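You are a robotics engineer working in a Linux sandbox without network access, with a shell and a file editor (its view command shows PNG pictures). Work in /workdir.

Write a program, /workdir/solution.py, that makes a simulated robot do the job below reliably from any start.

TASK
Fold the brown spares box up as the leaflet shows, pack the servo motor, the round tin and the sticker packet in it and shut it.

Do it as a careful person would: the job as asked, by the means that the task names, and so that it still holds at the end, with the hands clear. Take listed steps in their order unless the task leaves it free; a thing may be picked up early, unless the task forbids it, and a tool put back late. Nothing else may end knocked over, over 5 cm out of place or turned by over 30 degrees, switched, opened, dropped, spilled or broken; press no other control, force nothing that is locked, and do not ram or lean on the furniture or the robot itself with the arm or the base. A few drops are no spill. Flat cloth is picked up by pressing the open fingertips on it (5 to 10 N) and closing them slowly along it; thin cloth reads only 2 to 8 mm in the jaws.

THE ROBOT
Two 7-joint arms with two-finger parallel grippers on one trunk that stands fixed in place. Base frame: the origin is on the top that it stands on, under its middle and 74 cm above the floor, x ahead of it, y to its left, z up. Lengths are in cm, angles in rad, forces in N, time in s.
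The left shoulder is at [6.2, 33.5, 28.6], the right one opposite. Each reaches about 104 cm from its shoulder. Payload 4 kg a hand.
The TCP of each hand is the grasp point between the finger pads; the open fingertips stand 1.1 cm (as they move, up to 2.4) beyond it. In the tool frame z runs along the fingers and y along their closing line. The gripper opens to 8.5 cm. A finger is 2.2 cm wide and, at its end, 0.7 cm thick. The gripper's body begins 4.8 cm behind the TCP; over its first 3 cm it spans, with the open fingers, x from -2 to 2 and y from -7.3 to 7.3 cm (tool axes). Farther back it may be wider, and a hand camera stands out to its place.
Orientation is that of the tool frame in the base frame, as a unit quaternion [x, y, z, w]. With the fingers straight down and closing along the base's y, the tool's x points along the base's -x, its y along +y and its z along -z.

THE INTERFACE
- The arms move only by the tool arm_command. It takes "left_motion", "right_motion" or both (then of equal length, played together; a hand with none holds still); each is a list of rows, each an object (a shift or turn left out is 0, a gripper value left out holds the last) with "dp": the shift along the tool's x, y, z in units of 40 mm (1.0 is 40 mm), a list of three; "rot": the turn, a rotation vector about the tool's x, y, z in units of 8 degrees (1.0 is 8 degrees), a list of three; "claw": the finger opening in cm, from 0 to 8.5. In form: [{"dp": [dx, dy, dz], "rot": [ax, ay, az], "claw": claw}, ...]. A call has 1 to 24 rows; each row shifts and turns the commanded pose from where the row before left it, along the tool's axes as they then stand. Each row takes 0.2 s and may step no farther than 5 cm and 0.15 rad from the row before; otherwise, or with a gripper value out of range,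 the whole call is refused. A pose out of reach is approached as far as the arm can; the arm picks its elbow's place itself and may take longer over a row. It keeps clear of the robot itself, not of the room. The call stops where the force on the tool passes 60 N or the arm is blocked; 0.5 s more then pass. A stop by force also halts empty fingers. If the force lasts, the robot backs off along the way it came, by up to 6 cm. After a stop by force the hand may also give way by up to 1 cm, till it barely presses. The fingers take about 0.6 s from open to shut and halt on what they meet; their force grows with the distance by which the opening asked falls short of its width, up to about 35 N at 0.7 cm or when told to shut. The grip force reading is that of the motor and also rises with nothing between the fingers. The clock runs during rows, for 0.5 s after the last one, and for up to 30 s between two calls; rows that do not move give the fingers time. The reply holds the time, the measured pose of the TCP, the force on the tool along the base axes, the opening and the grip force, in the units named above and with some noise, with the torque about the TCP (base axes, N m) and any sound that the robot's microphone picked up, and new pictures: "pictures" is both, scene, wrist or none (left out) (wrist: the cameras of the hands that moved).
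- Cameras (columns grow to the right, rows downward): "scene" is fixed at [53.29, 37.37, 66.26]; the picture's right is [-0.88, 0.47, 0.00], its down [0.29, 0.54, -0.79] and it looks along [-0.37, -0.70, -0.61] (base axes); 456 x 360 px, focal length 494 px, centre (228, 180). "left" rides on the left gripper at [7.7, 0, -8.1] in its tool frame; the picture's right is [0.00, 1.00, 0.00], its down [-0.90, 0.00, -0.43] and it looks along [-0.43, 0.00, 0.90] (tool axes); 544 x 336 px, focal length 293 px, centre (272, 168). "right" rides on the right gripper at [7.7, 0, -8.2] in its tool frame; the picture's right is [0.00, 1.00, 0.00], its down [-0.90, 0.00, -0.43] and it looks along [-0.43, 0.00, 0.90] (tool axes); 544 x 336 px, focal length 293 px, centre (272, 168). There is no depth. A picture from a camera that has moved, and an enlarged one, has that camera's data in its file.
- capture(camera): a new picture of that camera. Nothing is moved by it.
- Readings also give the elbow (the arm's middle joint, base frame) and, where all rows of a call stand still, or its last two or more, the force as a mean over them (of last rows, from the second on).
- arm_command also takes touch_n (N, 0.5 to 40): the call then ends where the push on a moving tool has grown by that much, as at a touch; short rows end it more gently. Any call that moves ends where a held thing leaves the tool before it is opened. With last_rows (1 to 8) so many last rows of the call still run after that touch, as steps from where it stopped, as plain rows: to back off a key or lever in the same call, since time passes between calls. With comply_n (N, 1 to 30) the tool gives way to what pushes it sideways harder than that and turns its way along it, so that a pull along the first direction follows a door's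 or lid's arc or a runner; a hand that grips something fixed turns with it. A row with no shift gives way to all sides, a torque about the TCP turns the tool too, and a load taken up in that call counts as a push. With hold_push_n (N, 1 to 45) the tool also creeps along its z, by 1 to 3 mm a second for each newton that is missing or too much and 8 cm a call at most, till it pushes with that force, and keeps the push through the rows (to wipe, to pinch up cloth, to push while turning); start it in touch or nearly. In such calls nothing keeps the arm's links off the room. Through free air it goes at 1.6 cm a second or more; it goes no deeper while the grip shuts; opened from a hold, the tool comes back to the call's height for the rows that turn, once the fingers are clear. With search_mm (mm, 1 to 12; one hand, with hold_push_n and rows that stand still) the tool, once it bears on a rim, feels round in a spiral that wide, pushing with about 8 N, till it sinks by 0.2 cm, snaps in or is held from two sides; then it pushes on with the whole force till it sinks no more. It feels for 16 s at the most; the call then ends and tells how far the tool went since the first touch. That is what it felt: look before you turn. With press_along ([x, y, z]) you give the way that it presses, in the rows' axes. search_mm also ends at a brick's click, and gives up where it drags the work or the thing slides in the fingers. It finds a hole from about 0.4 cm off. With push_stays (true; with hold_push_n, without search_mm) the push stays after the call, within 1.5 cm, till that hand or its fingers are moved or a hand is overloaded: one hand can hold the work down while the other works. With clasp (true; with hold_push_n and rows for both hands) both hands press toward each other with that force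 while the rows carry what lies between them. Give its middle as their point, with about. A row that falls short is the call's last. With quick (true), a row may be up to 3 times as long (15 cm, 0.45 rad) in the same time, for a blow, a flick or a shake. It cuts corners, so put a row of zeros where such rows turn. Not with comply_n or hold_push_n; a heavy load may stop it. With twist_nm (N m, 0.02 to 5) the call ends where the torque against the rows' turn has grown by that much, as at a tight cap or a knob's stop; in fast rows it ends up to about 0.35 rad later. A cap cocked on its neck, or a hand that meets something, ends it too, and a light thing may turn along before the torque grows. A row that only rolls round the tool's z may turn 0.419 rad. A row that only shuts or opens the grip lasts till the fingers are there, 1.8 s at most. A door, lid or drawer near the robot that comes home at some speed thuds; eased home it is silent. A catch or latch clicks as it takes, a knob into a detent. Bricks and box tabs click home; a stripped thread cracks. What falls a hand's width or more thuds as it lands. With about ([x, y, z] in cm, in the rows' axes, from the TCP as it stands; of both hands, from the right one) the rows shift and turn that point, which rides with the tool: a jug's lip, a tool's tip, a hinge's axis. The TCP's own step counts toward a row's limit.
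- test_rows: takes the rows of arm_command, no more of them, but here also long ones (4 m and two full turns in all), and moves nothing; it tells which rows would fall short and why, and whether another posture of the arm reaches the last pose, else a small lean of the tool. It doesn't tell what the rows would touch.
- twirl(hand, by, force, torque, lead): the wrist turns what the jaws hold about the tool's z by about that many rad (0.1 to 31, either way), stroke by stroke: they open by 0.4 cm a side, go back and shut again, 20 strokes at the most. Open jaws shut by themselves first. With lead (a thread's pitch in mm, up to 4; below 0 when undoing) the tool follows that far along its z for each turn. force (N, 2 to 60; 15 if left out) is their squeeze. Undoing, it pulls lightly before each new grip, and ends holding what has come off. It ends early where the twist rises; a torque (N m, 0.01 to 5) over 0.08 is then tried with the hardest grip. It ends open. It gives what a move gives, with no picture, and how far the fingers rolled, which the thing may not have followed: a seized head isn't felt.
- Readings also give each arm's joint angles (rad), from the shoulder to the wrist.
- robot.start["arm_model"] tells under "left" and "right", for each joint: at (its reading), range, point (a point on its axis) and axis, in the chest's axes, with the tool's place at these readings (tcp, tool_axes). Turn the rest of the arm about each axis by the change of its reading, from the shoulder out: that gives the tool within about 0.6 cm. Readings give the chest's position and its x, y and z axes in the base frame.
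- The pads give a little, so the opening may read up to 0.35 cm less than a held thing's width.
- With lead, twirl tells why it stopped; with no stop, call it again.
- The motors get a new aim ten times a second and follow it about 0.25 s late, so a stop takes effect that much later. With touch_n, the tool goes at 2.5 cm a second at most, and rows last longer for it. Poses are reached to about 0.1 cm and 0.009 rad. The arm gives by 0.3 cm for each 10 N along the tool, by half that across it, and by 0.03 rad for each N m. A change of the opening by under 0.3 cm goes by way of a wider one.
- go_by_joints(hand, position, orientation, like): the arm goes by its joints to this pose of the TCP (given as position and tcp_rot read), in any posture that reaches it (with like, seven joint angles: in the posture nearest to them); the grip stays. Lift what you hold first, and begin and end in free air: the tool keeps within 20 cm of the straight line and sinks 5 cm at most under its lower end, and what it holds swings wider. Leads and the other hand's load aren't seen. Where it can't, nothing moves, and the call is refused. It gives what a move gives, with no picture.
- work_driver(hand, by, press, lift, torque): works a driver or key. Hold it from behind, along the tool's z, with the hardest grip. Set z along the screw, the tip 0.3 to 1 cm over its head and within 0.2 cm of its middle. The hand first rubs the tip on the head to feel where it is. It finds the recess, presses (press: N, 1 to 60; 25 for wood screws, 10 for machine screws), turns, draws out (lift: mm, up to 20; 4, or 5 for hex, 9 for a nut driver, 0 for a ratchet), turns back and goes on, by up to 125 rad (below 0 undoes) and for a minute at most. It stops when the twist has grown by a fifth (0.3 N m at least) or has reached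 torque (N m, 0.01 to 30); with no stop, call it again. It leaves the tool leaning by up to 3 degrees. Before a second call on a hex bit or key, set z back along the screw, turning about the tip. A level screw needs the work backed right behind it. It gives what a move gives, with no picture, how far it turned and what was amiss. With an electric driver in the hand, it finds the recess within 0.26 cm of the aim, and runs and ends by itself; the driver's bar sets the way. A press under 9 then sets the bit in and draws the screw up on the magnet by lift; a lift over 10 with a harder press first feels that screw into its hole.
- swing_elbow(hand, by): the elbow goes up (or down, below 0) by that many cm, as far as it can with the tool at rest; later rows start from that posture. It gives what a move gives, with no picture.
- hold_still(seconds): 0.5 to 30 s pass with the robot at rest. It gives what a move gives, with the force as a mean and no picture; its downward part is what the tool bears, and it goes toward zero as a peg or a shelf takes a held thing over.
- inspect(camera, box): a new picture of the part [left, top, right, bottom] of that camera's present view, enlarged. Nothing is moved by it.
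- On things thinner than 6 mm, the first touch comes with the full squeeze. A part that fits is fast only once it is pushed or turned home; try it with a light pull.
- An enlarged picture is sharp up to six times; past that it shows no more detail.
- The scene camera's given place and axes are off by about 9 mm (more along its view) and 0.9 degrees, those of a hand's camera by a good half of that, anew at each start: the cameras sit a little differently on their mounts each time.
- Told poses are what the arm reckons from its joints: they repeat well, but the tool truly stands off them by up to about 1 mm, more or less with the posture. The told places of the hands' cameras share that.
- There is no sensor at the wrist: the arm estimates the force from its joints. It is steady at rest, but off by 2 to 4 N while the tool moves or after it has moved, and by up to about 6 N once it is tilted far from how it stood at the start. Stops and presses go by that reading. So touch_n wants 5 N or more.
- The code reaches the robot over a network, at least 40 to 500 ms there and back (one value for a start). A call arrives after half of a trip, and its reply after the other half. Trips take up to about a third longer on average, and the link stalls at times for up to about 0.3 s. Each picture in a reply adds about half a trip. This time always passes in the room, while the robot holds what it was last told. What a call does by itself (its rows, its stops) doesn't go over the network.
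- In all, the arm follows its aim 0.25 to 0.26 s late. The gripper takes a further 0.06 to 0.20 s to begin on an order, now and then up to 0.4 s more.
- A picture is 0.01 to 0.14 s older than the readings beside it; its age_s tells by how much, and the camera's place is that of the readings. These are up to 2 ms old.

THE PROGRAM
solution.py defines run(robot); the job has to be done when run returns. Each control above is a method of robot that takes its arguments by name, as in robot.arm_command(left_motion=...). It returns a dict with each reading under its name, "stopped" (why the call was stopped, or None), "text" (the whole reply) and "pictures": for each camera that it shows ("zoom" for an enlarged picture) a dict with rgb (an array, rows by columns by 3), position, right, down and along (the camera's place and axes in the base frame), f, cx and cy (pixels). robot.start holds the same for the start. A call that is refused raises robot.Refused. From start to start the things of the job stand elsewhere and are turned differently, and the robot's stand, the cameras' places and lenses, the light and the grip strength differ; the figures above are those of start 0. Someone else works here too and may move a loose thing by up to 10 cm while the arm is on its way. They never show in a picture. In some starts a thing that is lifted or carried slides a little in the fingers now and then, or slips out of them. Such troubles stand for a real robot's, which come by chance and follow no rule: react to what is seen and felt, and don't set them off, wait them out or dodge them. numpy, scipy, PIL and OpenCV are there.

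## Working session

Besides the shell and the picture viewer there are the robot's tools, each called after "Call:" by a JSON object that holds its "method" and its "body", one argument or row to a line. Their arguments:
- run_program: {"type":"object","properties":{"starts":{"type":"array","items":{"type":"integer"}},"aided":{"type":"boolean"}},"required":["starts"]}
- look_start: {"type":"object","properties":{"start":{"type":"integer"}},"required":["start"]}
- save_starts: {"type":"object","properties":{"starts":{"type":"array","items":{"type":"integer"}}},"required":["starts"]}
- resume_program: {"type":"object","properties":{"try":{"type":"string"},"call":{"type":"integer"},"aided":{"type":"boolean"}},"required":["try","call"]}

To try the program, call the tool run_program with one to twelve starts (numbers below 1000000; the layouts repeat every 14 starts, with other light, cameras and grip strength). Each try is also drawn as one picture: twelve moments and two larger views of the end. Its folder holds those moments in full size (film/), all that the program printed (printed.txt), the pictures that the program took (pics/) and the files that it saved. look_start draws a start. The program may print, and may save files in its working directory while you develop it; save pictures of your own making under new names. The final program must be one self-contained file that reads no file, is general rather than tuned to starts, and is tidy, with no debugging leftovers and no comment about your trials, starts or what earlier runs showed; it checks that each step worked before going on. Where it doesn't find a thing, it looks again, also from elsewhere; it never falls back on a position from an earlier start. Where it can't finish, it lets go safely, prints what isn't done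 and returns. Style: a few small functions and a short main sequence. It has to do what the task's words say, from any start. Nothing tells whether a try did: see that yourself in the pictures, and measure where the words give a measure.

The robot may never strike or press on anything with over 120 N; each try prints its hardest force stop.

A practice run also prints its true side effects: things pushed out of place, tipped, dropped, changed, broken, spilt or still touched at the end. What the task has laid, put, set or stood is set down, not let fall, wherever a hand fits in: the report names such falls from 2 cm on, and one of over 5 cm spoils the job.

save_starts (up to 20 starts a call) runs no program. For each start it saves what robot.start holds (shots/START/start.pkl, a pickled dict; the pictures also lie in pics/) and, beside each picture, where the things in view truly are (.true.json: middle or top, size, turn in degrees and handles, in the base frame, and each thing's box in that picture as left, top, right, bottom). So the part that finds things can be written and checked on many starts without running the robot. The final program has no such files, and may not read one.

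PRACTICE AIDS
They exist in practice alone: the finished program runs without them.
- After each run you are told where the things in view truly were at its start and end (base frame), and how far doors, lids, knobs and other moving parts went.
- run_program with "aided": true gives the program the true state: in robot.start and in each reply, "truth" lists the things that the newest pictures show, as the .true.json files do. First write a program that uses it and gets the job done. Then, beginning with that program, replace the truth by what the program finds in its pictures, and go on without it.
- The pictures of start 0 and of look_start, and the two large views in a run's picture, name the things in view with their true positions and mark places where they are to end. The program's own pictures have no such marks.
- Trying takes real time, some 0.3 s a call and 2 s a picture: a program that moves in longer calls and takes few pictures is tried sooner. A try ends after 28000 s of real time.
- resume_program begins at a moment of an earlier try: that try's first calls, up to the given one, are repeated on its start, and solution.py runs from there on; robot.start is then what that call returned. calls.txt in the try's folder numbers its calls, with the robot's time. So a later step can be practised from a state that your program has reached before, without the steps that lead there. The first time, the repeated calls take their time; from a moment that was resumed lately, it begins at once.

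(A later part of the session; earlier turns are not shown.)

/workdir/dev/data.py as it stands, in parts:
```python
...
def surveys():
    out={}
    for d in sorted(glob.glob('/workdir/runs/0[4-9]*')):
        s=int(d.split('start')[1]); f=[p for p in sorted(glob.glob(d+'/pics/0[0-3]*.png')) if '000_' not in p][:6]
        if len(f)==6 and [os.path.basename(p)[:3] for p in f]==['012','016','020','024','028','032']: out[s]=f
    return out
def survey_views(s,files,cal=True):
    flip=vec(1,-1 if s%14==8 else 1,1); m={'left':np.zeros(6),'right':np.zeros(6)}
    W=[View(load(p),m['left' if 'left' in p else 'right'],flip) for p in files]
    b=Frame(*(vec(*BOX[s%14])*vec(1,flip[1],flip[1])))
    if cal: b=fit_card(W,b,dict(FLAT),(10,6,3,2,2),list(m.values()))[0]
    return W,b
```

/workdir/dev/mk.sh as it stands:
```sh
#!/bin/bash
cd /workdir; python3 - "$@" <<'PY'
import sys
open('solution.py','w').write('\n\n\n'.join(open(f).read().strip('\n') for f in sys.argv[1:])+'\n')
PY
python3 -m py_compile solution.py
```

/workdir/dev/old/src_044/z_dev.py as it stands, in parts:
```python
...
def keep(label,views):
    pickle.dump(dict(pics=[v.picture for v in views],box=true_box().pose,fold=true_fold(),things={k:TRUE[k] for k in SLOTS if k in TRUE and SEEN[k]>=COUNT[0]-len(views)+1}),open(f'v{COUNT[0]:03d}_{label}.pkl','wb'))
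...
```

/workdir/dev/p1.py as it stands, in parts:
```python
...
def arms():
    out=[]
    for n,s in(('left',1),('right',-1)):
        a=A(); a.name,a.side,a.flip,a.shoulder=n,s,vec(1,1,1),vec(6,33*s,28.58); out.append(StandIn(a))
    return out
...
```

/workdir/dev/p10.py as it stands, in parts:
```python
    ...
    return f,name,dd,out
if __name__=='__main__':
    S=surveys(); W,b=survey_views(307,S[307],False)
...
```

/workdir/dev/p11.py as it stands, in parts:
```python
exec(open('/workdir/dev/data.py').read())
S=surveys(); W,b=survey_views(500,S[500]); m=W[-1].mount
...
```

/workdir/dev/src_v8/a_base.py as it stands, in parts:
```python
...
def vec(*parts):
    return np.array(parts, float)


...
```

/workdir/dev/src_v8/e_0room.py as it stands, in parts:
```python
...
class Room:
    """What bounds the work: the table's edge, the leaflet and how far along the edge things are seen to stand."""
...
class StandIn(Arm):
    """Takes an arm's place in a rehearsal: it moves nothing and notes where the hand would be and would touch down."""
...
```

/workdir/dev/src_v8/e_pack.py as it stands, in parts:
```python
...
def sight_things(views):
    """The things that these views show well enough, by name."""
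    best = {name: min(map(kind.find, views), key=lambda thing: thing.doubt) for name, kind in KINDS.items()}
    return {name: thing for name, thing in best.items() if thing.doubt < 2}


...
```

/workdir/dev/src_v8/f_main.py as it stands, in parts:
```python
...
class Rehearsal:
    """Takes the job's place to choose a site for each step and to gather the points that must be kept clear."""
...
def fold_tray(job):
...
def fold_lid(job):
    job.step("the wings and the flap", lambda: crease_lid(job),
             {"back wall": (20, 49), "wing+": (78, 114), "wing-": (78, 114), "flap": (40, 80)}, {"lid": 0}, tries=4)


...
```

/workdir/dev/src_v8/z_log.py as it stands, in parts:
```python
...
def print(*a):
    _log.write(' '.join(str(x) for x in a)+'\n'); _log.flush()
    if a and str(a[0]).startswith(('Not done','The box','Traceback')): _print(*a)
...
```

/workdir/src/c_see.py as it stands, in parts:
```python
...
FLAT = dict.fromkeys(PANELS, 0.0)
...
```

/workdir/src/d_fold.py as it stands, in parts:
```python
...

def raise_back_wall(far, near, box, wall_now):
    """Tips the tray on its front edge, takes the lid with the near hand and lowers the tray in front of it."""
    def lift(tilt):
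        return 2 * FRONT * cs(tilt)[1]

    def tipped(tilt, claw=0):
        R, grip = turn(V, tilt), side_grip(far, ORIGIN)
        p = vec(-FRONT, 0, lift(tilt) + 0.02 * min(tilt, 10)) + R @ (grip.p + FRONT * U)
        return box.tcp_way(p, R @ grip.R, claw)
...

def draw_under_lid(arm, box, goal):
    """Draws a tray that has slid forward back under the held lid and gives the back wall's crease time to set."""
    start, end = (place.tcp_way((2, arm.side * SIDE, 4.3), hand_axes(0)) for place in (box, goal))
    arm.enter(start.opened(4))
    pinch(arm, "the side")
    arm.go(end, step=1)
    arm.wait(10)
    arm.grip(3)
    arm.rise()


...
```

Call:
{"method": "resume_program", "body": {
  "try": "083_start512",
  "call": 370,
  "aided": true
}}

```text
start 512: the program ran to its end; ended at 969 s after 36 calls; force stops 0; side effects: spares lid is still touched; spares flap is still touched; picture: runs/091_start512/film.png
truly, at the start (base frame, cm): brown spares box middle [19.9, 16.3, 0.1], turned 140.0 degrees; servo motor middle [20.5, 42.2, 1.0], turned 19.0 degrees; brown spares box inside top [19.8, 16.2, 0.2], turned 140.0 degrees; round tin middle [42.2, 27.6, 1.0], turned 11.0 degrees; sticker packet middle [34.4, 35.1, 0.9], turned 19.0 degrees; leaflet middle [34.3, -7.0, 13.8], turned -139.0 degrees; brown spares box left side middle [28.1, 9.4, 0.1], turned to -0.0 degrees (shut 90.0, open 0.0); brown spares box left front ear middle [34.6, 17.1, 0.1], turned to -0.0 degrees (shut 90.0, open 0.0); brown spares box left back ear middle [21.6, 1.7, 0.1], turned to 0.0 degrees (shut 90.0, open 0.0); brown spares box front wall middle [26.4, 24.0, 0.1], turned to -0.0 degrees (shut 90.0, open 0.0); brown spares box wall top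 middle [28.3, 26.2, 0.1], turned to -0.0 degrees (shut 90.0, open 0.0); brown spares box inner wall middle [30.1, 28.4, 0.1], turned to -0.0 degrees (shut 90.0, open 0.0); brown spares box back wall middle [13.4, 8.6, 0.1], turned to -0.0 degrees (shut 90.0, open 0.0); brown spares box left lid wing middle [14.3, -5.5, 0.1], turned to 0.0 degrees (shut 90.0, open 0.0); brown spares box right side middle [11.7, 23.2, 0.1], turned to -0.0 degrees (shut 90.0, open 0.0); brown spares box lid middle [7.1, 1.1, 0.1], turned to 0.0 degrees (shut 90.0, open 0.0)
truly, at the end (base frame, cm): brown spares box middle [34.8, 22.9, 0.2], turned 105.0 degrees; servo motor middle [20.5, 42.2, 1.0], turned 19.0 degrees; brown spares box inside top [34.7, 22.9, 0.3], turned 105.0 degrees; round tin middle [23.5, 49.4, 1.0], turned 54.0 degrees; sticker packet middle [53.8, 14.1, 0.9], turned -21.0 degrees; brown spares box lid flap middle [25.8, 20.5, 21.7], turned to 0.4 degrees (shut 90.0, open 0.0); brown spares box right lid wing middle [23.2, 30.0, 12.7], turned to 0.1 degrees (shut 90.0, open 0.0); brown spares box lid middle [25.8, 20.5, 12.3], turned to 20.4 degrees (shut 90.0, open 0.0); brown spares box left lid wing middle [28.3, 11.0, 12.7], turned to 0.1 degrees (shut 90.0, open 0.0); brown spares box right back ear middle [26.6, 26.2, 2.9], turned to 92.3 degrees (shut 90.0, open 0.0); brown spares box back wall middle [26.7, 20.7, 2.8], turned to 68.8 degrees (shut 90.0, open 0.0); brown spares box right side middle [32.7, 30.8, 2.8], turned to 89.9 degrees (shut 90.0, open 0.0); brown spares box left back ear middle [29.5, 16.0, 2.9], turned to 94.8 degrees (shut 90.0, open 0.0); brown spares box left side middle [37.0, 15.1, 2.9], turned to 89.7 degrees (shut 90.0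, open 0.0); brown spares box wall top middle [41.9, 24.8, 5.4], turned to 91.9 degrees (shut 90.0, open 0.0); leaflet middle [34.3, -7.0, 13.8], turned -139.0 degrees
truly, parts that move: brown spares box left side turns from 90 (shut) to 0 (open) degrees: -0 at the start, -0 to 90.1 on the way, 89.7 at the end; brown spares box left front ear turns from 90 (shut) to 0 (open) degrees: -0 at the start, -0 to 89.6 on the way, 89.6 at the end; brown spares box left back ear turns from 90 (shut) to 0 (open) degrees: 0 at the start, 0 to 94.9 on the way, 94.8 at the end; brown spares box front wall turns from 90 (shut) to 0 (open) degrees: -0 at the start, -0 to 89.5 on the way, 89.5 at the end; brown spares box wall top turns from 90 (shut) to 0 (open) degrees: -0 at the start, -0 to 92 on the way, 91.9 at the end; brown spares box inner wall turns from 90 (shut) to 0 (open) degrees: -0 at the start, -0 to 87.3 on the way, 87.3 at the end; brown spares box back wall turns from 90 (shut) to 0 (open) degrees: -0 at the start, -3.3 to 68.8 on the way, 68.8 at the end; brown spares box left lid wing turns from 90 (shut) to 0 (open) degrees: 0 at the start, 0 to 0.1 on the way, 0.1 at the end
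```

```bash
cd /workdir && cat runs/091_start512/log.txt
```

```text
box [ 33.  -22.2 -14.9] z -0.03000000000000025
start S-=90 S+=90 FE+=90 BE-=92 BE+=95 FW=90 WT=92 IW=87 x=32.8 y=-22.4 az=-15.0
near o1.48 e[ 0.  -0.1  0. ] BW=15 LID=20 FL=-6 x=29.6 y=-21.3 tilt=59.0
near o0.25 e[-0.  -0.1  0. ] BW=23 LID=11 FL=-2 az=-14.0
together n0.21 f0.21 e[-0.  0.  0.] [-0.  0.  0.] BW=34 LID=7 x=30.4 y=-21.6 tilt=51.0
together n0.21 f0.21 e[-0.1  0.  -0. ] [ 0. -0. -0.] BW=42 x=31.2 y=-21.8 az=-15.0 tilt=42.0
together n0.21 f0.21 e[-0. -0.  0.] [ 0.  -0.1  0. ] BW=51 x=31.8 y=-22.0 tilt=34.0
together n0.21 f0.21 e[-0. -0. -0.] [-0.  0. -0.] BW=60 x=32.3 tilt=25.0
near o0.21 e[-0.  -0.  -0.1] BW=69 LID=20 FL=0 x=34.8 y=-22.9 tilt=1.0
end
```

```bash
cd /workdir && cat > dev/p12.py <<'E'
exec(open('/workdir/dev/data.py').read())
class A: pass
from multiprocessing import Pool
NEW=raise_back_wall
src=open('/workdir/dev/src_v8/d_fold.py').read(); exec(src[src.index('def raise_back_wall'):src.index('def draw_under_lid')]); OLD=raise_back_wall
def one(a):
    global raise_back_wall
    s,f=a; W,b=survey_views(s,f); job=A(); job.arms=[]
    for n,sd in(('left',1),('right',-1)):
        a=A(); a.name,a.side,a.flip,a.shoulder=n,sd,vec(1,1,1),vec(6,33*sd,28.58); job.arms.append(StandIn(a))
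    T=sight_things(W); job.box,job.fold,job.room=b,dict(FLAT),Room(W,b,T.values()); out=[]
    r=Rehearsal(job); fold_tray(r); keep=(r.start,r.usual,dict(r.fold))
    for raise_back_wall in (OLD,NEW):
        r.start,r.usual,r.fold=keep[0],keep[1],dict(keep[2]); fold_lid(r); out.append(r.sites['the wings and the flap'].pose)
    return f'{s} {s%14} {out[0]} {out[1]} '+' '.join(f'{k[:3]}{t.doubt:.1f}' for k,t in T.items())
if __name__=='__main__':
    S=surveys(); L=[(s,f) for s,f in S.items() if s>=400 or s in (312,313,314,315,316,317,218)]
    for l in Pool(2).imap(one,L): print(l,flush=True)
E
timeout 200 python3 dev/p12.py
```

```text
218 8 [ 33.  -22.5 -15.6] [ 33.  -22.5 -15.6] ser0.9 rou0.1 sti0.1
312 4 [ 34.8 -16.3   0. ] [ 34.8 -16.3   0. ] ser0.3 rou0.2 sti0.2
313 5 [ 34.8 -16.3   0. ] [ 34.8 -16.3   0. ] ser0.7 rou0.1 sti0.0
314 6 [ 34.8 -16.3   0. ] [ 34.8 -16.3   0. ] ser0.7 rou0.2 sti0.1
315 7 [ 34.8 -16.3   0. ] [ 34.8 -16.3   0. ] ser0.2 rou0.2 sti0.2
316 8 [ 33. -22. -14.] [ 33. -22. -14.] ser0.3 rou0.1 sti0.1
317 9 [ 34.8 -16.3   0. ] [ 34.8 -16.3   0. ] ser0.8 rou0.2 sti0.2
409 3 [ 34.8 -16.3   0. ] [ 34.8 -16.3   0. ] ser0.4 rou0.2 sti0.1
418 12 [ 34.8 -16.3   0. ] [ 34.8 -16.3   0. ] ser0.7 rou0.2 sti0.2
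500 10 [ 34.8 -16.3   0. ] [ 34.8 -16.3   0. ] ser0.9 rou0.1 sti0.0
501 11 [ 34.8 -16.3   0. ] [ 34.8 -16.3   0. ] ser0.6 rou0.2 sti0.2
503 13 [ 34.8 -16.3   0. ] [ 34.8 -16.3   0. ] ser0.5 rou0.2 sti0.2
504 0 [ 34.8 -16.3   0. ] [ 34.8 -16.3   0. ] ser0.6 rou0.2 sti0.2
505 1 [ 34.8 -16.3   0. ] [ 34.8 -16.3   0. ] ser0.7 rou0.2 sti0.1
510 6 [ 34.8 -16.3   0. ] [ 34.8 -16.3   0. ] ser0.6 rou0.2 sti0.1
511 7 [ 34.8 -16.3   0. ] [ 34.8 -16.3   0. ] ser0.2 rou0.2 sti0.3
512 8 [ 33.  -22.5 -15. ] [ 33.  -22.5 -15. ] ser0.4 rou0.1 sti0.1
526 8 [ 33.5 -22.5 -14.3] [ 33.5 -22.5 -14.3] ser0.5 rou0.1 sti0.1
```

```bash
cd /workdir && dev/mk.sh src/[a-f]_*.py && awk 'length>120' solution.py; grep -n "pickle\|open(\|print(\|truth" solution.py; python3 -m pyflakes solution.py 2>&1 | head; wc -l solution.py; md5sum solution.py; rm -rf dev/src_v9; cp -r src dev/src_v9; cp solution.py dev/solution_v9.py
```

```text
1437:            print(f"Not done: {', '.join(list(stages)[done:])} ({trouble}).")
1439:    print("The box is folded, packed and shut.")
python3.13: No module named pyflakes
1439 solution.py
6b5a27be35c8e8f197b2d80d1ef11a6f  solution.py
```

Call:
{"method": "run_program", "body": {
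  "starts": [602,603,604,605,606,607,608,609,610,611,612,613]
}}

```text
start 602: the program ran to its end; ended at 1051 s after 369 calls; force stops 0; side effects: none; picture: runs/092_start602/film.png
truly, at the start (base frame, cm): brown spares box middle [29.2, -21.8, 0.1], turned 103.0 degrees; servo motor middle [27.0, -43.4, 1.0], turned 102.0 degrees; brown spares box inside top [29.0, -21.9, 0.2], turned 103.0 degrees; round tin middle [38.1, -45.8, 1.0], turned -90.0 degrees; sticker packet middle [18.7, -44.9, 0.9], turned 147.0 degrees; brown spares box inner wall middle [44.6, -18.3, 0.1], turned to -0.0 degrees (shut 90.0, open 0.0); brown spares box right front ear middle [36.7, -9.1, 0.1], turned to -0.0 degrees (shut 90.0, open 0.0); brown spares box left front ear middle [41.4, -30.0, 0.1], turned to -0.0 degrees (shut 90.0, open 0.0); brown spares box wall top middle [41.8, -18.9, 0.1], turned to -0.0 degrees (shut 90.0, open 0.0); brown spares box left side middle [31.5, -32.3, 0.1], turned to -0.0 degrees (shut 90.0, open 0.0); brown spares box front wall middle [39.0, -19.6, 0.1], turned to -0.0 degrees (shut 90.0, open 0.0); brown spares box left back ear middle [21.7, -34.5, 0.1], turned to 0.0 degrees (shut 90.0, open 0.0); brown spares box right side middle [26.8, -11.3, 0.1], turned to -0.0 degrees (shut 90.0, open 0.0)
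truly, at the end (base frame, cm): brown spares box left lid wing middle [37.2, -24.8, 3.3], turned to 95.2 degrees (shut 90.0, open 0.0); brown spares box left side middle [37.4, -25.4, 2.8], turned to 89.3 degrees (shut 90.0, open 0.0); brown spares box right lid wing middle [37.0, -9.6, 3.3], turned to 91.5 degrees (shut 90.0, open 0.0); brown spares box right side middle [37.2, -9.2, 2.8], turned to 90.4 degrees (shut 90.0, open 0.0); brown spares box lid middle [36.8, -17.3, 5.4], turned to 92.3 degrees (shut 90.0, open 0.0); brown spares box back wall middle [29.8, -17.4, 2.8], turned to 87.8 degrees (shut 90.0, open 0.0); brown spares box wall top middle [44.6, -17.2, 5.4], turned to 89.4 degrees (shut 90.0, open 0.0); brown spares box inner wall middle [44.3, -17.2, 2.8], turned to 89.8 degrees (shut 90.0, open 0.0); brown spares box front wall middle [44.8, -17.2, 2.8], turned to 89.5 degrees (shut 90.0, open 0.0); red t-shirt middle [22.5, 24.8, 2.6], its own corners (two of the hem, then the upper outer ends) [[28.0, 27.1, 0.6], [25.4, 22.4, 0.2], [21.6, 28.1, 0.1], [22.6, 10.2, 0.7]], the middle of its top edge [18.5, 21.0, 0.2], 20% lying open
truly, parts that move: brown spares box inner wall turns from 90 (shut) to 0 (open) degrees: -0 at the start, -0 to 135.4 on the way, 89.8 at the end; brown spares box right front ear turns from 90 (shut) to 0 (open) degrees: -0 at the start, -19.2 to 161.9 on the way, 89.6 at the end; brown spares box left front ear turns from 90 (shut) to 0 (open) degrees: -0 at the start, -26 to 154.4 on the way, 89.6 at the end; brown spares box wall top turns from 90 (shut) to 0 (open) degrees: -0 at the start, -0.1 to 91.3 on the way, 89.4 at the end; brown spares box left side turns from 90 (shut) to 0 (open) degrees: -0 at the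 start, -0 to 148.3 on the way, 89.3 at the end; brown spares box front wall turns from 90 (shut) to 0 (open) degrees: -0 at the start, -0.1 to 90.5 on the way, 89.5 at the end; brown spares box left back ear turns from 90 (shut) to 0 (open) degrees: 0 at the start, -26 to 160.1 on the way, 89.5 at the end; brown spares box right side turns from 90 (shut) to 0 (open) degrees: -0 at the start, -0 to 145.9 on the way, 90.4 at the end
The box is folded, packed and shut.

start 603: the program ran to its end; ended at 1062 s after 409 calls; force stops 0; side effects: none; picture: runs/092_start603/film.png
truly, at the start (base frame, cm): brown spares box middle [25.2, -27.7, 0.1], turned 110.0 degrees; servo motor middle [40.3, -48.0, 1.0], turned -19.0 degrees; brown spares box inside top [25.1, -27.7, 0.2], turned 110.0 degrees; round tin middle [30.9, -51.2, 1.0], turned -116.0 degrees; sticker packet middle [19.1, -51.6, 0.9], turned -176.0 degrees; brown spares box right front ear middle [31.1, -14.2, 0.1], turned to -0.0 degrees (shut 90.0, open 0.0); brown spares box left front ear middle [38.4, -34.3, 0.1], turned to -0.0 degrees (shut 90.0, open 0.0); brown spares box inner wall middle [40.1, -22.3, 0.1], turned to -0.0 degrees (shut 90.0, open 0.0); brown spares box wall top middle [37.5, -23.3, 0.1], turned to -0.0 degrees (shut 90.0, open 0.0); brown spares box left side middle [28.9, -37.8, 0.1], turned to -0.0 degrees (shut 90.0, open 0.0); brown spares box right side middle [21.6, -17.6, 0.1], turned to -0.0 degrees (shut 90.0, open 0.0); brown spares box front wall middle [34.7, -24.3, 0.1], turned to -0.0 degrees (shut 90.0, open 0.0); red t-shirt middle [22.5, 19.8, 2.6], its own corners (two of the hem, then the upper outer ends) [[28.0, 22.1,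 0.6], [25.4, 17.4, 0.2], [21.6, 23.1, 0.1], [22.6, 5.2, 0.7]], the middle of its top edge [18.5, 16.0, 0.2], 20% lying open; brown spares box left back ear middle [19.4, -41.2, 0.1], turned to 0.0 degrees (shut 90.0, open 0.0); brown spares box right back ear middle [12.1, -21.0, 0.1], turned to 0.0 degrees (shut 90.0, open 0.0); brown spares box back wall middle [15.7, -31.1, 0.1], turned to -0.0 degrees (shut 90.0, open 0.0)
truly, at the end (base frame, cm): brown spares box left lid wing middle [36.7, -24.1, 3.2], turned to 94.3 degrees (shut 90.0, open 0.0); brown spares box right lid wing middle [37.2, -8.9, 3.2], turned to 93.0 degrees (shut 90.0, open 0.0); brown spares box left side middle [36.9, -24.6, 2.8], turned to 89.3 degrees (shut 90.0, open 0.0); brown spares box right side middle [37.4, -8.4, 2.8], turned to 90.0 degrees (shut 90.0, open 0.0); brown spares box lid middle [36.6, -16.5, 5.3], turned to 92.9 degrees (shut 90.0, open 0.0); brown spares box back wall middle [29.6, -16.3, 2.8], turned to 87.8 degrees (shut 90.0, open 0.0); brown spares box wall top middle [44.4, -16.7, 5.4], turned to 91.4 degrees (shut 90.0, open 0.0); red t-shirt middle [22.5, 19.8, 2.6], its own corners (two of the hem, then the upper outer ends) [[28.0, 22.1, 0.6], [25.4, 17.4, 0.2], [21.6, 23.1, 0.1], [22.6, 5.2, 0.7]], the middle of its top edge [18.5, 16.0, 0.2], 20% lying open; brown spares box inner wall middle [44.1, -16.7, 2.8], turned to 87.8 degrees (shut 90.0, open 0.0); brown spares box front wall middle [44.7, -16.7, 2.8], turned to 89.5 degrees (shut 90.0, open 0.0)
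truly, parts that move: brown spares box right front ear turns from 90 (shut) to 0 (open) degrees: -0 at the start, -17.2 to 158.7 on the way, 89.6 at the end; brown spares box left front ear turns from 90 (shut) to 0 (open) degrees: -0 at the start, -22.9 to 157.1 on the way, 89.6 at the end; brown spares box inner wall turns from 90 (shut) to 0 (open) degrees: -0 at the start, -0 to 131.9 on the way, 87.8 at the end; brown spares box wall top turns from 90 (shut) to 0 (open) degrees: -0 at the start, -0 to 92.1 on the way, 91.4 at the end; brown spares box left side turns from 90 (shut) to 0 (open) degrees: -0 at the start, -0 to 147.2 on the way, 89.3 at the end; brown spares box right side turns from 90 (shut) to 0 (open) degrees: -0 at the start, -0.1 to 145.3 on the way, 90 at the end; brown spares box front wall turns from 90 (shut) to 0 (open) degrees: -0 at the start, -0.1 to 90.5 on the way, 89.5 at the end; brown spares box left back ear turns from 90 (shut) to 0 (open) degrees: 0 at the start, -22.8 to 160.3 on the way, 89.5 at the end
The box is folded, packed and shut.

start 604: the program ran to its end; ended at 996 s after 389 calls; force stops 0; side effects: none; picture: runs/092_start604/film.png
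truly, at the start (base frame, cm): brown spares box middle [30.6, -19.0, 0.1], turned 102.0 degrees; servo motor middle [38.6, -39.1, 1.0], turned -164.0 degrees; brown spares box inside top [30.5, -19.0, 0.2], turned 102.0 degrees; sticker packet middle [17.9, -38.8, 0.9], turned -51.0 degrees; brown spares box right front ear middle [38.3, -6.4, 0.1], turned to -0.0 degrees (shut 90.0, open 0.0); brown spares box inner wall middle [46.1, -15.7, 0.1], turned to -0.0 degrees (shut 90.0, open 0.0); brown spares box wall top middle [43.3, -16.3, 0.1], turned to -0.0 degrees (shut 90.0, open 0.0); brown spares box front wall middle [40.5, -16.9, 0.1], turned to -0.0 degrees (shut 90.0, open 0.0); brown spares box left front ear middle [42.8, -27.3, 0.1], turned to -0.0 degrees (shut 90.0, open 0.0); brown spares box right side middle [28.4, -8.5, 0.1], turned to -0.0 degrees (shut 90.0, open 0.0); brown spares box left side middle [32.9, -29.5, 0.1], turned to -0.0 degrees (shut 90.0, open 0.0)
truly, at the end (base frame, cm): brown spares box left lid wing middle [37.2, -24.8, 3.3], turned to 94.6 degrees (shut 90.0, open 0.0); brown spares box left side middle [37.4, -25.3, 2.8], turned to 89.3 degrees (shut 90.0, open 0.0); brown spares box right lid wing middle [37.6, -9.6, 3.3], turned to 93.5 degrees (shut 90.0, open 0.0); brown spares box right side middle [37.8, -9.1, 2.8], turned to 90.1 degrees (shut 90.0, open 0.0); brown spares box lid middle [37.0, -17.2, 5.3], turned to 92.7 degrees (shut 90.0, open 0.0); brown spares box back wall middle [30.0, -17.0, 2.8], turned to 87.8 degrees (shut 90.0, open 0.0); brown spares box wall top middle [44.9, -17.4, 5.4], turned to 91.6 degrees (shut 90.0, open 0.0); brown spares box lid flap middle [44.2, -17.4, 3.0], turned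 to 87.2 degrees (shut 90.0, open 0.0); brown spares box inner wall middle [44.6, -17.4, 2.8], turned to 87.6 degrees (shut 90.0, open 0.0); brown spares box front wall middle [45.1, -17.4, 2.8], turned to 89.5 degrees (shut 90.0, open 0.0); red t-shirt middle [22.5, 29.8, 2.6], its own corners (two of the hem, then the upper outer ends) [[28.0, 32.1, 0.6], [25.4, 27.4, 0.2], [21.6, 33.1, 0.1], [22.6, 15.2, 0.7]], the middle of its top edge [18.5, 26.0, 0.2], 20% lying open
truly, parts that move: brown spares box right front ear turns from 90 (shut) to 0 (open) degrees: -0 at the start, -17.9 to 159.4 on the way, 89.6 at the end; brown spares box inner wall turns from 90 (shut) to 0 (open) degrees: -0 at the start, -0 to 131.1 on the way, 87.6 at the end; brown spares box wall top turns from 90 (shut) to 0 (open) degrees: -0 at the start, -0 to 92.7 on the way, 91.6 at the end; brown spares box front wall turns from 90 (shut) to 0 (open) degrees: -0 at the start, -0.1 to 90.5 on the way, 89.5 at the end; brown spares box left front ear turns from 90 (shut) to 0 (open) degrees: -0 at the start, -21 to 158.2 on the way, 89.6 at the end; brown spares box right side turns from 90 (shut) to 0 (open) degrees: -0 at the start, -0 to 145.5 on the way, 90.1 at the end; brown spares box left side turns from 90 (shut) to 0 (open) degrees: -0 at the start, -0 to 146.6 on the way, 89.3 at the end; brown spares box left back ear turns from 90 (shut) to 0 (open) degrees: 0 at the start, -20.9 to 160.3 on the way, 89.5 at the end
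The box is folded, packed and shut.

start 605: the program ran to its end; ended at 1067 s after 392 calls; force stops 0; side effects: none; picture: runs/092_start605/film.png
truly, at the start (base frame, cm): brown spares box middle [34.7, -20.5, 0.1], turned 91.0 degrees; servo motor middle [28.8, -41.4, 1.0], turned -92.0 degrees; brown spares box inside top [34.6, -20.5, 0.2], turned 91.0 degrees; round tin middle [37.8, -39.8, 1.0], turned -11.0 degrees; sticker packet middle [17.1, -38.4, 0.9], turned -45.0 degrees; brown spares box right front ear middle [44.6, -9.5, 0.1], turned to -0.0 degrees (shut 90.0, open 0.0); brown spares box inner wall middle [50.5, -20.1, 0.1], turned to -0.0 degrees (shut 90.0, open 0.0); brown spares box wall top middle [47.7, -20.2, 0.1], turned to -0.0 degrees (shut 90.0, open 0.0); brown spares box front wall middle [44.8, -20.2, 0.1], turned to -0.0 degrees (shut 90.0, open 0.0); brown spares box right side middle [34.4, -9.7, 0.1], turned to -0.0 degrees (shut 90.0, open 0.0); brown spares box left front ear middle [45.1, -31.0, 0.1], turned to -0.0 degrees (shut 90.0, open 0.0); brown spares box left side middle [34.9, -31.2, 0.1], turned to -0.0 degrees (shut 90.0, open 0.0); brown spares box right back ear middle [24.4, -10.0, 0.1], turned to 0.0 degrees (shut 90.0, open 0.0); brown spares box left back ear middle [24.9, -31.4, 0.1], turned to 0.0 degrees (shut 90.0, open 0.0); brown spares box back wall middle [24.6, -20.7, 0.1], turned to -0.0 degrees (shut 90.0, open 0.0)
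truly, at the end (base frame, cm): brown spares box left lid wing middle [37.3, -24.8, 3.3], turned to 95.3 degrees (shut 90.0, open 0.0); brown spares box left side middle [37.5, -25.4, 2.8], turned to 89.4 degrees (shut 90.0, open 0.0); brown spares box right lid wing middle [37.6, -9.5, 3.2], turned to 91.6 degrees (shut 90.0, open 0.0); brown spares box right side middle [37.8, -9.1, 2.8], turned to 89.4 degrees (shut 90.0, open 0.0); brown spares box lid middle [37.1, -17.2, 5.3], turned to 93.0 degrees (shut 90.0, open 0.0); brown spares box back wall middle [30.1, -17.1, 2.8], turned to 87.8 degrees (shut 90.0, open 0.0); brown spares box wall top middle [44.9, -17.4, 5.4], turned to 90.6 degrees (shut 90.0, open 0.0); brown spares box lid flap middle [44.3, -17.4, 3.0], turned to 86.9 degrees (shut 90.0, open 0.0); brown spares box inner wall middle [44.6, -17.4, 2.8], turned to 88.6 degrees (shut 90.0, open 0.0); brown spares box front wall middle [45.1, -17.4, 2.8], turned to 89.5 degrees (shut 90.0, open 0.0); red t-shirt middle [22.5, 29.8, 2.6], its own corners (two of the hem, then the upper outer ends) [[28.0, 32.1, 0.6], [25.4, 27.4, 0.2], [21.6, 33.1, 0.1], [22.6, 15.2, 0.7]], the middle of its top edge [18.5, 26.0, 0.2], 20% lying open
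truly, parts that move: brown spares box right front ear turns from 90 (shut) to 0 (open) degrees: -0 at the start, -18.9 to 159.7 on the way, 89.6 at the end; brown spares box inner wall turns from 90 (shut) to 0 (open) degrees: -0 at the start, -0 to 132.1 on the way, 88.6 at the end; brown spares box wall top turns from 90 (shut) to 0 (open) degrees: -0 at the start, -0 to 92.1 on the way, 90.6 at the end; brown spares box front wall turns from 90 (shut) to 0 (open) degrees: -0 at the start, -0.1 to 90.5 on the way, 89.5 at the end; brown spares box right side turns from 90 (shut) to 0 (open) degrees: -0 at the start, -0 to 145.8 on the way, 89.4 at the end; brown spares box left front ear turns from 90 (shut) to 0 (open) degrees: -0 at the start, -22.6 to 158.3 on the way, 89.6 at the end; brown spares box left side turns from 90 (shut) to 0 (open) degrees: -0 at the start, -0 to 147.1 on the way, 89.4 at the end; brown spares box right back ear turns from 90 (shut) to 0 (open) degrees: 0 at the start, -18.8 to 160.2 on the way, 89.5 at the end
The box is folded, packed and shut.

start 606: the program ran to its end; ended at 1027 s after 390 calls; force stops 0; side effects: none; picture: runs/092_start606/film.png
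truly, at the start (base frame, cm): brown spares box middle [28.8, -22.8, 0.1], turned 98.0 degrees; servo motor middle [41.0, -44.0, 1.0], turned -32.0 degrees; brown spares box inside top [28.7, -22.8, 0.2], turned 98.0 degrees; round tin middle [30.2, -42.2, 1.0], turned -117.0 degrees; brown spares box right front ear middle [37.5, -10.8, 0.1], turned to -0.0 degrees (shut 90.0, open 0.0); brown spares box right side middle [27.4, -12.1, 0.1], turned to -0.0 degrees (shut 90.0, open 0.0); brown spares box front wall middle [38.9, -21.4, 0.1], turned to -0.0 degrees (shut 90.0, open 0.0); brown spares box wall top middle [41.7, -21.0, 0.1], turned to -0.0 degrees (shut 90.0, open 0.0); brown spares box inner wall middle [44.6, -20.7, 0.1], turned to -0.0 degrees (shut 90.0, open 0.0); brown spares box right back ear middle [17.5, -13.5, 0.1], turned to 0.0 degrees (shut 90.0, open 0.0); brown spares box left front ear middle [40.3, -32.1, 0.1], turned to -0.0 degrees (shut 90.0, open 0.0); brown spares box left side middle [30.3, -33.4, 0.1], turned to -0.0 degrees (shut 90.0, open 0.0); brown spares box back wall middle [18.8, -24.1, 0.1], turned to -0.0 degrees (shut 90.0, open 0.0); red t-shirt middle [22.5, 24.8, 2.6], its own corners (two of the hem, then the upper outer ends) [[28.0, 27.1, 0.6], [25.4, 22.4, 0.2], [21.6, 28.1, 0.1], [22.6, 10.2, 0.7]], the middle of its top edge [18.5, 21.0, 0.2], 20% lying open; brown spares box right lid wing middle [7.5, -15.8, 0.1], turned to 0.0 degrees (shut 90.0, open 0.0); brown spares box lid middle [9.2, -25.4, 0.1], turned to 0.0 degrees (shut 90.0, open 0.0)
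truly, at the end (base frame, cm): brown spares box left lid wing middle [37.3, -24.4, 3.4], turned to 94.4 degrees (shut 90.0, open 0.0); brown spares box left side middle [37.5, -25.0, 2.8], turned to 89.2 degrees (shut 90.0, open 0.0); brown spares box right lid wing middle [37.4, -9.2, 3.4], turned to 93.3 degrees (shut 90.0, open 0.0); brown spares box right side middle [37.6, -8.7, 2.8], turned to 90.0 degrees (shut 90.0, open 0.0); brown spares box lid middle [37.0, -16.8, 5.4], turned to 92.1 degrees (shut 90.0, open 0.0); brown spares box back wall middle [30.0, -16.8, 2.8], turned to 87.8 degrees (shut 90.0, open 0.0); brown spares box wall top middle [44.8, -16.8, 5.4], turned to 88.8 degrees (shut 90.0, open 0.0); brown spares box lid flap middle [44.2, -16.8, 3.2], turned to 87.7 degrees (shut 90.0, open 0.0); brown spares box inner wall middle [44.5, -16.8, 2.8], turned to 90.5 degrees (shut 90.0, open 0.0); brown spares box front wall middle [45.0, -16.8, 2.8], turned to 89.5 degrees (shut 90.0, open 0.0); red t-shirt middle [22.5, 24.8, 2.6], its own corners (two of the hem, then the upper outer ends) [[28.0, 27.1, 0.6], [25.4, 22.4, 0.2], [21.6, 28.1, 0.1], [22.6, 10.2, 0.7]], the middle of its top edge [18.5, 21.0, 0.2], 20% lying open
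truly, parts that move: brown spares box right front ear turns from 90 (shut) to 0 (open) degrees: -0 at the start, -20.3 to 158.2 on the way, 89.6 at the end; brown spares box right side turns from 90 (shut) to 0 (open) degrees: -0 at the start, -0 to 146.3 on the way, 90 at the end; brown spares box front wall turns from 90 (shut) to 0 (open) degrees: -0 at the start, -0.1 to 90.5 on the way, 89.5 at the end; brown spares box wall top turns from 90 (shut) to 0 (open) degrees: -0 at the start, -0.1 to 90.4 on the way, 88.8 at the end; brown spares box inner wall turns from 90 (shut) to 0 (open) degrees: -0 at the start, -0.1 to 136.3 on the way, 90.5 at the end; brown spares box right back ear turns from 90 (shut) to 0 (open) degrees: 0 at the start, -20.2 to 159.4 on the way, 89.5 at the end; brown spares box left front ear turns from 90 (shut) to 0 (open) degrees: -0 at the start, -14.8 to 160.4 on the way, 89.6 at the end; brown spares box left side turns from 90 (shut) to 0 (open) degrees: -0 at the start, -0 to 145 on the way, 89.2 at the end
The box is folded, packed and shut.

start 607: the program ran to its end; ended at 1105 s after 399 calls; force stops 0; side effects: none; picture: runs/092_start607/film.png
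truly, at the start (base frame, cm): brown spares box middle [26.9, -21.1, 0.1], turned 82.0 degrees; servo motor middle [38.7, -40.2, 1.0], turned 166.0 degrees; brown spares box inside top [26.7, -21.1, 0.2], turned 82.0 degrees; round tin middle [30.8, -41.7, 1.0], turned 123.0 degrees; sticker packet middle [21.2, -39.7, 0.9], turned 115.0 degrees; brown spares box right front ear middle [38.4, -11.8, 0.1], turned to -0.0 degrees (shut 90.0, open 0.0); brown spares box inner wall middle [42.6, -23.2, 0.1], turned to -0.0 degrees (shut 90.0, open 0.0); brown spares box wall top middle [39.8, -22.8, 0.1], turned to -0.0 degrees (shut 90.0, open 0.0); brown spares box front wall middle [36.9, -22.4, 0.1], turned to -0.0 degrees (shut 90.0, open 0.0); brown spares box right side middle [28.3, -10.4, 0.1], turned to -0.0 degrees (shut 90.0, open 0.0); brown spares box left front ear middle [35.5, -33.1, 0.1], turned to -0.0 degrees (shut 90.0, open 0.0)
truly, at the end (base frame, cm): brown spares box right lid wing middle [36.1, -8.4, 3.4], turned to 92.4 degrees (shut 90.0, open 0.0); brown spares box left lid wing middle [36.2, -23.6, 3.4], turned to 94.8 degrees (shut 90.0, open 0.0); brown spares box right side middle [36.3, -7.9, 2.8], turned to 89.6 degrees (shut 90.0, open 0.0); brown spares box left side middle [36.4, -24.2, 2.8], turned to 89.6 degrees (shut 90.0, open 0.0); brown spares box lid middle [35.8, -16.1, 5.4], turned to 92.0 degrees (shut 90.0, open 0.0); brown spares box wall top middle [43.6, -16.0, 5.4], turned to 90.1 degrees (shut 90.0, open 0.0); brown spares box back wall middle [28.8, -16.1, 2.8], turned to 87.7 degrees (shut 90.0, open 0.0); brown spares box lid flap middle [43.0, -16.0, 3.2], turned to 87.8 degrees (shut 90.0, open 0.0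); brown spares box inner wall middle [43.3, -16.0, 2.8], turned to 89.2 degrees (shut 90.0, open 0.0); brown spares box front wall middle [43.8, -16.0, 2.8], turned to 89.5 degrees (shut 90.0, open 0.0); red t-shirt middle [22.5, 29.8, 2.6], its own corners (two of the hem, then the upper outer ends) [[28.0, 32.1, 0.6], [25.4, 27.4, 0.2], [21.6, 33.1, 0.1], [22.6, 15.2, 0.7]], the middle of its top edge [18.5, 26.0, 0.2], 20% lying open
truly, parts that move: brown spares box right front ear turns from 90 (shut) to 0 (open) degrees: -0 at the start, -13.8 to 160.2 on the way, 89.6 at the end; brown spares box inner wall turns from 90 (shut) to 0 (open) degrees: -0 at the start, -0 to 131.3 on the way, 89.2 at the end; brown spares box wall top turns from 90 (shut) to 0 (open) degrees: -0 at the start, -0.1 to 91.3 on the way, 90.1 at the end; brown spares box front wall turns from 90 (shut) to 0 (open) degrees: -0 at the start, -0.1 to 90.5 on the way, 89.5 at the end; brown spares box right side turns from 90 (shut) to 0 (open) degrees: -0 at the start, -0 to 144.5 on the way, 89.6 at the end; brown spares box left front ear turns from 90 (shut) to 0 (open) degrees: -0 at the start, -25.5 to 159.5 on the way, 89.6 at the end; brown spares box left side turns from 90 (shut) to 0 (open) degrees: -0 at the start, -0 to 148.1 on the way, 89.6 at the end; brown spares box left back ear turns from 90 (shut) to 0 (open) degrees: 0 at the start, -25.5 to 161.2 on the way, 89.5 at the end
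The box is folded, packed and shut.

start 608: the program ran to its end; ended at 991 s after 384 calls; force stops 0; side effects: none; picture: runs/092_start608/film.png
truly, at the start (base frame, cm): brown spares box middle [26.9, -28.7, 0.1], turned 94.0 degrees; servo motor middle [38.4, -49.7, 1.0], turned 115.0 degrees; brown spares box inside top [26.7, -28.7, 0.2], turned 94.0 degrees; round tin middle [28.9, -49.8, 1.0], turned 124.0 degrees; sticker packet middle [20.7, -49.1, 0.9], turned -49.0 degrees; brown spares box right front ear middle [36.2, -17.2, 0.1], turned to -0.0 degrees (shut 90.0, open 0.0); brown spares box left front ear middle [37.8, -38.6, 0.1], turned to -0.0 degrees (shut 90.0, open 0.0); brown spares box left side middle [27.7, -39.4, 0.1], turned to -0.0 degrees (shut 90.0, open 0.0); brown spares box right side middle [26.0, -17.9, 0.1], turned to -0.0 degrees (shut 90.0, open 0.0); brown spares box wall top middle [39.8, -27.7, 0.1], turned to -0.0 degrees (shut 90.0, open 0.0); brown spares box front wall middle [37.0, -27.9, 0.1], turned to -0.0 degrees (shut 90.0, open 0.0); brown spares box inner wall middle [42.7, -27.5, 0.1], turned to -0.0 degrees (shut 90.0, open 0.0); brown spares box left back ear middle [17.6, -40.1, 0.1], turned to 0.0 degrees (shut 90.0, open 0.0); brown spares box right back ear middle [16.0, -18.7, 0.1], turned to 0.0 degrees (shut 90.0, open 0.0); red t-shirt middle [22.5, 19.8, 2.6], its own corners (two of the hem, then the upper outer ends) [[28.0, 22.1, 0.6], [25.4, 17.4, 0.2], [21.6, 23.1, 0.1], [22.6, 5.2, 0.7]], the middle of its top edge [18.5, 16.0, 0.2], 20% lying open; brown spares box back wall middle [16.8, -29.4, 0.1], turned to -0.0 degrees (shut 90.0, open 0.0)
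truly, at the end (base frame, cm): brown spares box left lid wing middle [37.0, -24.2, 3.4], turned to 93.5 degrees (shut 90.0, open 0.0); brown spares box right lid wing middle [36.7, -8.9, 3.4], turned to 94.4 degrees (shut 90.0, open 0.0); brown spares box left side middle [37.1, -24.7, 2.8], turned to 89.2 degrees (shut 90.0, open 0.0); brown spares box right side middle [36.9, -8.4, 2.8], turned to 89.8 degrees (shut 90.0, open 0.0); brown spares box lid middle [36.4, -16.5, 5.5], turned to 91.7 degrees (shut 90.0, open 0.0); brown spares box back wall middle [29.4, -16.7, 2.8], turned to 87.7 degrees (shut 90.0, open 0.0); brown spares box wall top middle [44.3, -16.4, 5.4], turned to 90.0 degrees (shut 90.0, open 0.0); red t-shirt middle [22.5, 19.8, 2.6], its own corners (two of the hem, then the upper outer ends) [[28.0, 22.1, 0.6], [25.4, 17.4, 0.2], [21.6, 23.1, 0.1], [22.6, 5.2, 0.7]], the middle of its top edge [18.5, 16.0, 0.2], 20% lying open; brown spares box inner wall middle [44.0, -16.4, 2.8], turned to 89.2 degrees (shut 90.0, open 0.0); brown spares box front wall middle [44.5, -16.4, 2.8], turned to 89.5 degrees (shut 90.0, open 0.0)
truly, parts that move: brown spares box right front ear turns from 90 (shut) to 0 (open) degrees: -0 at the start, -14.9 to 160.8 on the way, 89.6 at the end; brown spares box left front ear turns from 90 (shut) to 0 (open) degrees: -0 at the start, -22.1 to 156.9 on the way, 89.6 at the end; brown spares box left side turns from 90 (shut) to 0 (open) degrees: -0 at the start, -0 to 146.9 on the way, 89.2 at the end; brown spares box right side turns from 90 (shut) to 0 (open) degrees: -0 at the start, -0 to 145.1 on the way, 89.8 at the end; brown spares box wall top turns from 90 (shut) to 0 (open) degrees: -0 at the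 start, -0 to 91 on the way, 90 at the end; brown spares box front wall turns from 90 (shut) to 0 (open) degrees: -0 at the start, -0.1 to 90.5 on the way, 89.5 at the end; brown spares box inner wall turns from 90 (shut) to 0 (open) degrees: -0 at the start, -0 to 135.6 on the way, 89.2 at the end; brown spares box left back ear turns from 90 (shut) to 0 (open) degrees: 0 at the start, -22.1 to 158.6 on the way, 89.5 at the end
The box is folded, packed and shut.

start 609: the program ran to its end; ended at 1138 s after 416 calls; force stops 0; side effects: none; picture: runs/092_start609/film.png
truly, at the start (base frame, cm): brown spares box middle [29.0, -25.6, 0.1], turned 117.0 degrees; servo motor middle [38.6, -50.0, 1.0], turned -85.0 degrees; brown spares box inside top [28.9, -25.7, 0.2], turned 117.0 degrees; round tin middle [26.2, -48.5, 1.0], turned 65.0 degrees; sticker packet middle [10.1, -51.3, 0.9], turned 37.0 degrees; brown spares box left side middle [33.9, -35.2, 0.1], turned to -0.0 degrees (shut 90.0, open 0.0); brown spares box left back ear middle [25.0, -39.8, 0.1], turned to 0.0 degrees (shut 90.0, open 0.0); brown spares box inner wall middle [43.1, -18.4, 0.1], turned to -0.0 degrees (shut 90.0, open 0.0); brown spares box left front ear middle [43.0, -30.6, 0.1], turned to -0.0 degrees (shut 90.0, open 0.0); brown spares box right front ear middle [33.2, -11.5, 0.1], turned to -0.0 degrees (shut 90.0, open 0.0); brown spares box wall top middle [40.6, -19.7, 0.1], turned to -0.0 degrees (shut 90.0, open 0.0); brown spares box front wall middle [38.0, -21.0, 0.1], turned to -0.0 degrees (shut 90.0, open 0.0); brown spares box left lid wing middle [15.5, -43.6, 0.1], turned to 0.0 degrees (shut 90.0, open 0.0); brown spares box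 back wall middle [20.0, -30.3, 0.1], turned to -0.0 degrees (shut 90.0, open 0.0); brown spares box right side middle [24.1, -16.1, 0.1], turned to -0.0 degrees (shut 90.0, open 0.0); brown spares box lid middle [11.4, -34.7, 0.1], turned to 0.0 degrees (shut 90.0, open 0.0)
truly, at the end (base frame, cm): brown spares box left lid wing middle [37.4, -24.0, 3.4], turned to 96.6 degrees (shut 90.0, open 0.0); brown spares box right lid wing middle [37.4, -8.8, 3.3], turned to 92.0 degrees (shut 90.0, open 0.0); brown spares box left side middle [37.5, -24.6, 2.8], turned to 89.6 degrees (shut 90.0, open 0.0); brown spares box right side middle [37.5, -8.4, 2.8], turned to 90.0 degrees (shut 90.0, open 0.0); brown spares box lid middle [37.0, -16.5, 5.4], turned to 92.3 degrees (shut 90.0, open 0.0); brown spares box back wall middle [30.0, -16.5, 2.8], turned to 87.7 degrees (shut 90.0, open 0.0); brown spares box wall top middle [44.8, -16.5, 5.4], turned to 90.2 degrees (shut 90.0, open 0.0); red t-shirt middle [22.5, 19.8, 2.6], its own corners (two of the hem, then the upper outer ends) [[28.0, 22.1, 0.6], [25.4, 17.4, 0.2], [21.6, 23.1, 0.1], [22.6, 5.2, 0.7]], the middle of its top edge [18.5, 16.0, 0.2], 20% lying open; brown spares box lid flap middle [44.2, -16.5, 3.2], turned to 87.6 degrees (shut 90.0, open 0.0); brown spares box inner wall middle [44.5, -16.5, 2.8], turned to 89.1 degrees (shut 90.0, open 0.0); brown spares box front wall middle [45.0, -16.5, 2.8], turned to 89.5 degrees (shut 90.0, open 0.0)
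truly, parts that move: brown spares box left side turns from 90 (shut) to 0 (open) degrees: -0 at the start, -0 to 147 on the way, 89.6 at the end; brown spares box left back ear turns from 90 (shut) to 0 (open) degrees: 0 at the start, -22.3 to 160.1 on the way, 89.5 at the end; brown spares box inner wall turns from 90 (shut) to 0 (open) degrees: -0 at the start, -0 to 133.4 on the way, 89.1 at the end; brown spares box left front ear turns from 90 (shut) to 0 (open) degrees: -0 at the start, -22.3 to 158.2 on the way, 89.6 at the end; brown spares box right front ear turns from 90 (shut) to 0 (open) degrees: -0 at the start, -18.5 to 160.8 on the way, 89.6 at the end; brown spares box wall top turns from 90 (shut) to 0 (open) degrees: -0 at the start, -0 to 91.5 on the way, 90.2 at the end; brown spares box front wall turns from 90 (shut) to 0 (open) degrees: -0 at the start, -0.1 to 90.5 on the way, 89.5 at the end; brown spares box left lid wing turns from 90 (shut) to 0 (open) degrees: 0 at the start, 0 to 163.3 on the way, 96.6 at the end
The box is folded, packed and shut.

start 610: the program ran to its end; ended at 1201 s after 478 calls; force stops 0; side effects: none; picture: runs/092_start610/film.png
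truly, at the start (base frame, cm): brown spares box middle [19.9, 16.3, 0.1], turned 140.0 degrees; servo motor middle [20.5, 42.2, 1.0], turned 19.0 degrees; brown spares box inside top [19.8, 16.2, 0.2], turned 140.0 degrees; round tin middle [42.2, 27.6, 1.0], turned 11.0 degrees; sticker packet middle [34.4, 35.1, 0.9], turned 19.0 degrees; leaflet middle [34.3, -7.0, 13.8], turned -139.0 degrees; brown spares box left side middle [28.1, 9.4, 0.1], turned to -0.0 degrees (shut 90.0, open 0.0); brown spares box left front ear middle [34.6, 17.1, 0.1], turned to -0.0 degrees (shut 90.0, open 0.0); brown spares box left back ear middle [21.6, 1.7, 0.1], turned to 0.0 degrees (shut 90.0, open 0.0); brown spares box front wall middle [26.4, 24.0, 0.1], turned to -0.0 degrees (shut 90.0, open 0.0); brown spares box left lid wing middle [14.3, -5.5, 0.1], turned to 0.0 degrees (shut 90.0, open 0.0); brown spares box back wall middle [13.4, 8.6, 0.1], turned to -0.0 degrees (shut 90.0, open 0.0); brown spares box wall top middle [28.3, 26.2, 0.1], turned to -0.0 degrees (shut 90.0, open 0.0); brown spares box inner wall middle [30.1, 28.4, 0.1], turned to -0.0 degrees (shut 90.0, open 0.0); brown spares box lid middle [7.1, 1.1, 0.1], turned to 0.0 degrees (shut 90.0, open 0.0)
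truly, at the end (base frame, cm): brown spares box middle [28.6, 13.9, 0.1], turned 127.0 degrees; servo motor middle [20.5, 42.2, 1.0], turned 19.0 degrees; brown spares box inside top [28.5, 13.8, 0.2], turned 127.0 degrees; round tin middle [54.1, 14.4, 1.0], turned -11.0 degrees; sticker packet middle [23.0, 47.4, 0.9], turned 40.0 degrees; leaflet middle [34.6, -7.6, 13.8], turned -140.0 degrees; brown spares box left lid wing middle [19.3, -2.6, 8.5], turned to 94.2 degrees (shut 90.0, open 0.0); brown spares box left side middle [33.4, 7.4, 2.8], turned to 90.4 degrees (shut 90.0, open 0.0); brown spares box left back ear middle [26.1, 5.5, 2.7], turned to 94.0 degrees (shut 90.0, open 0.0); brown spares box lid flap middle [9.3, -0.6, 12.4], turned to 59.1 degrees (shut 90.0, open 0.0); brown spares box lid middle [14.2, 3.0, 6.5], turned to -0.8 degrees (shut 90.0, open 0.0); brown spares box wall top middle [34.4, 18.3, 5.4], turned to 92.3 degrees (shut 90.0, open 0.0); brown spares box right side middle [23.7, 20.4, 2.8], turned to 89.6 degrees (shut 90.0, open 0.0); brown spares box back wall middle [20.8, 8.0, 1.5], turned to 31.8 degrees (shut 90.0, open 0.0); brown spares box inner wall middle [34.1, 18.1, 2.8], turned to 86.9 degrees (shut 90.0, open 0.0); brown spares box front wall middle [34.6, 18.4, 2.8], turned to 89.5 degrees (shut 90.0, open 0.0)
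truly, parts that move: brown spares box left side turns from 90 (shut) to 0 (open) degrees: -0 at the start, -0 to 145.5 on the way, 90.4 at the end; brown spares box left front ear turns from 90 (shut) to 0 (open) degrees: -0 at the start, -18 to 160.8 on the way, 89.6 at the end; brown spares box left back ear turns from 90 (shut) to 0 (open) degrees: 0 at the start, -18 to 161.1 on the way, 94 at the end; brown spares box front wall turns from 90 (shut) to 0 (open) degrees: -0 at the start, -0.5 to 90.5 on the way, 89.5 at the end; brown spares box left lid wing turns from 90 (shut) to 0 (open) degrees: 0 at the start, 0 to 158.7 on the way, 94.2 at the end; brown spares box back wall turns from 90 (shut) to 0 (open) degrees: -0 at the start, -23 to 85 on the way, 31.8 at the end; brown spares box wall top turns from 90 (shut) to 0 (open) degrees: -0 at the start, -0 to 101.8 on the way, 92.3 at the end; brown spares box inner wall turns from 90 (shut) to 0 (open) degrees: -0 at the start, -0 to 106.3 on the way, 86.9 at the end
Not done: packing, shutting the box (a move of the left arm was refused: it found no way there; nothing moved).

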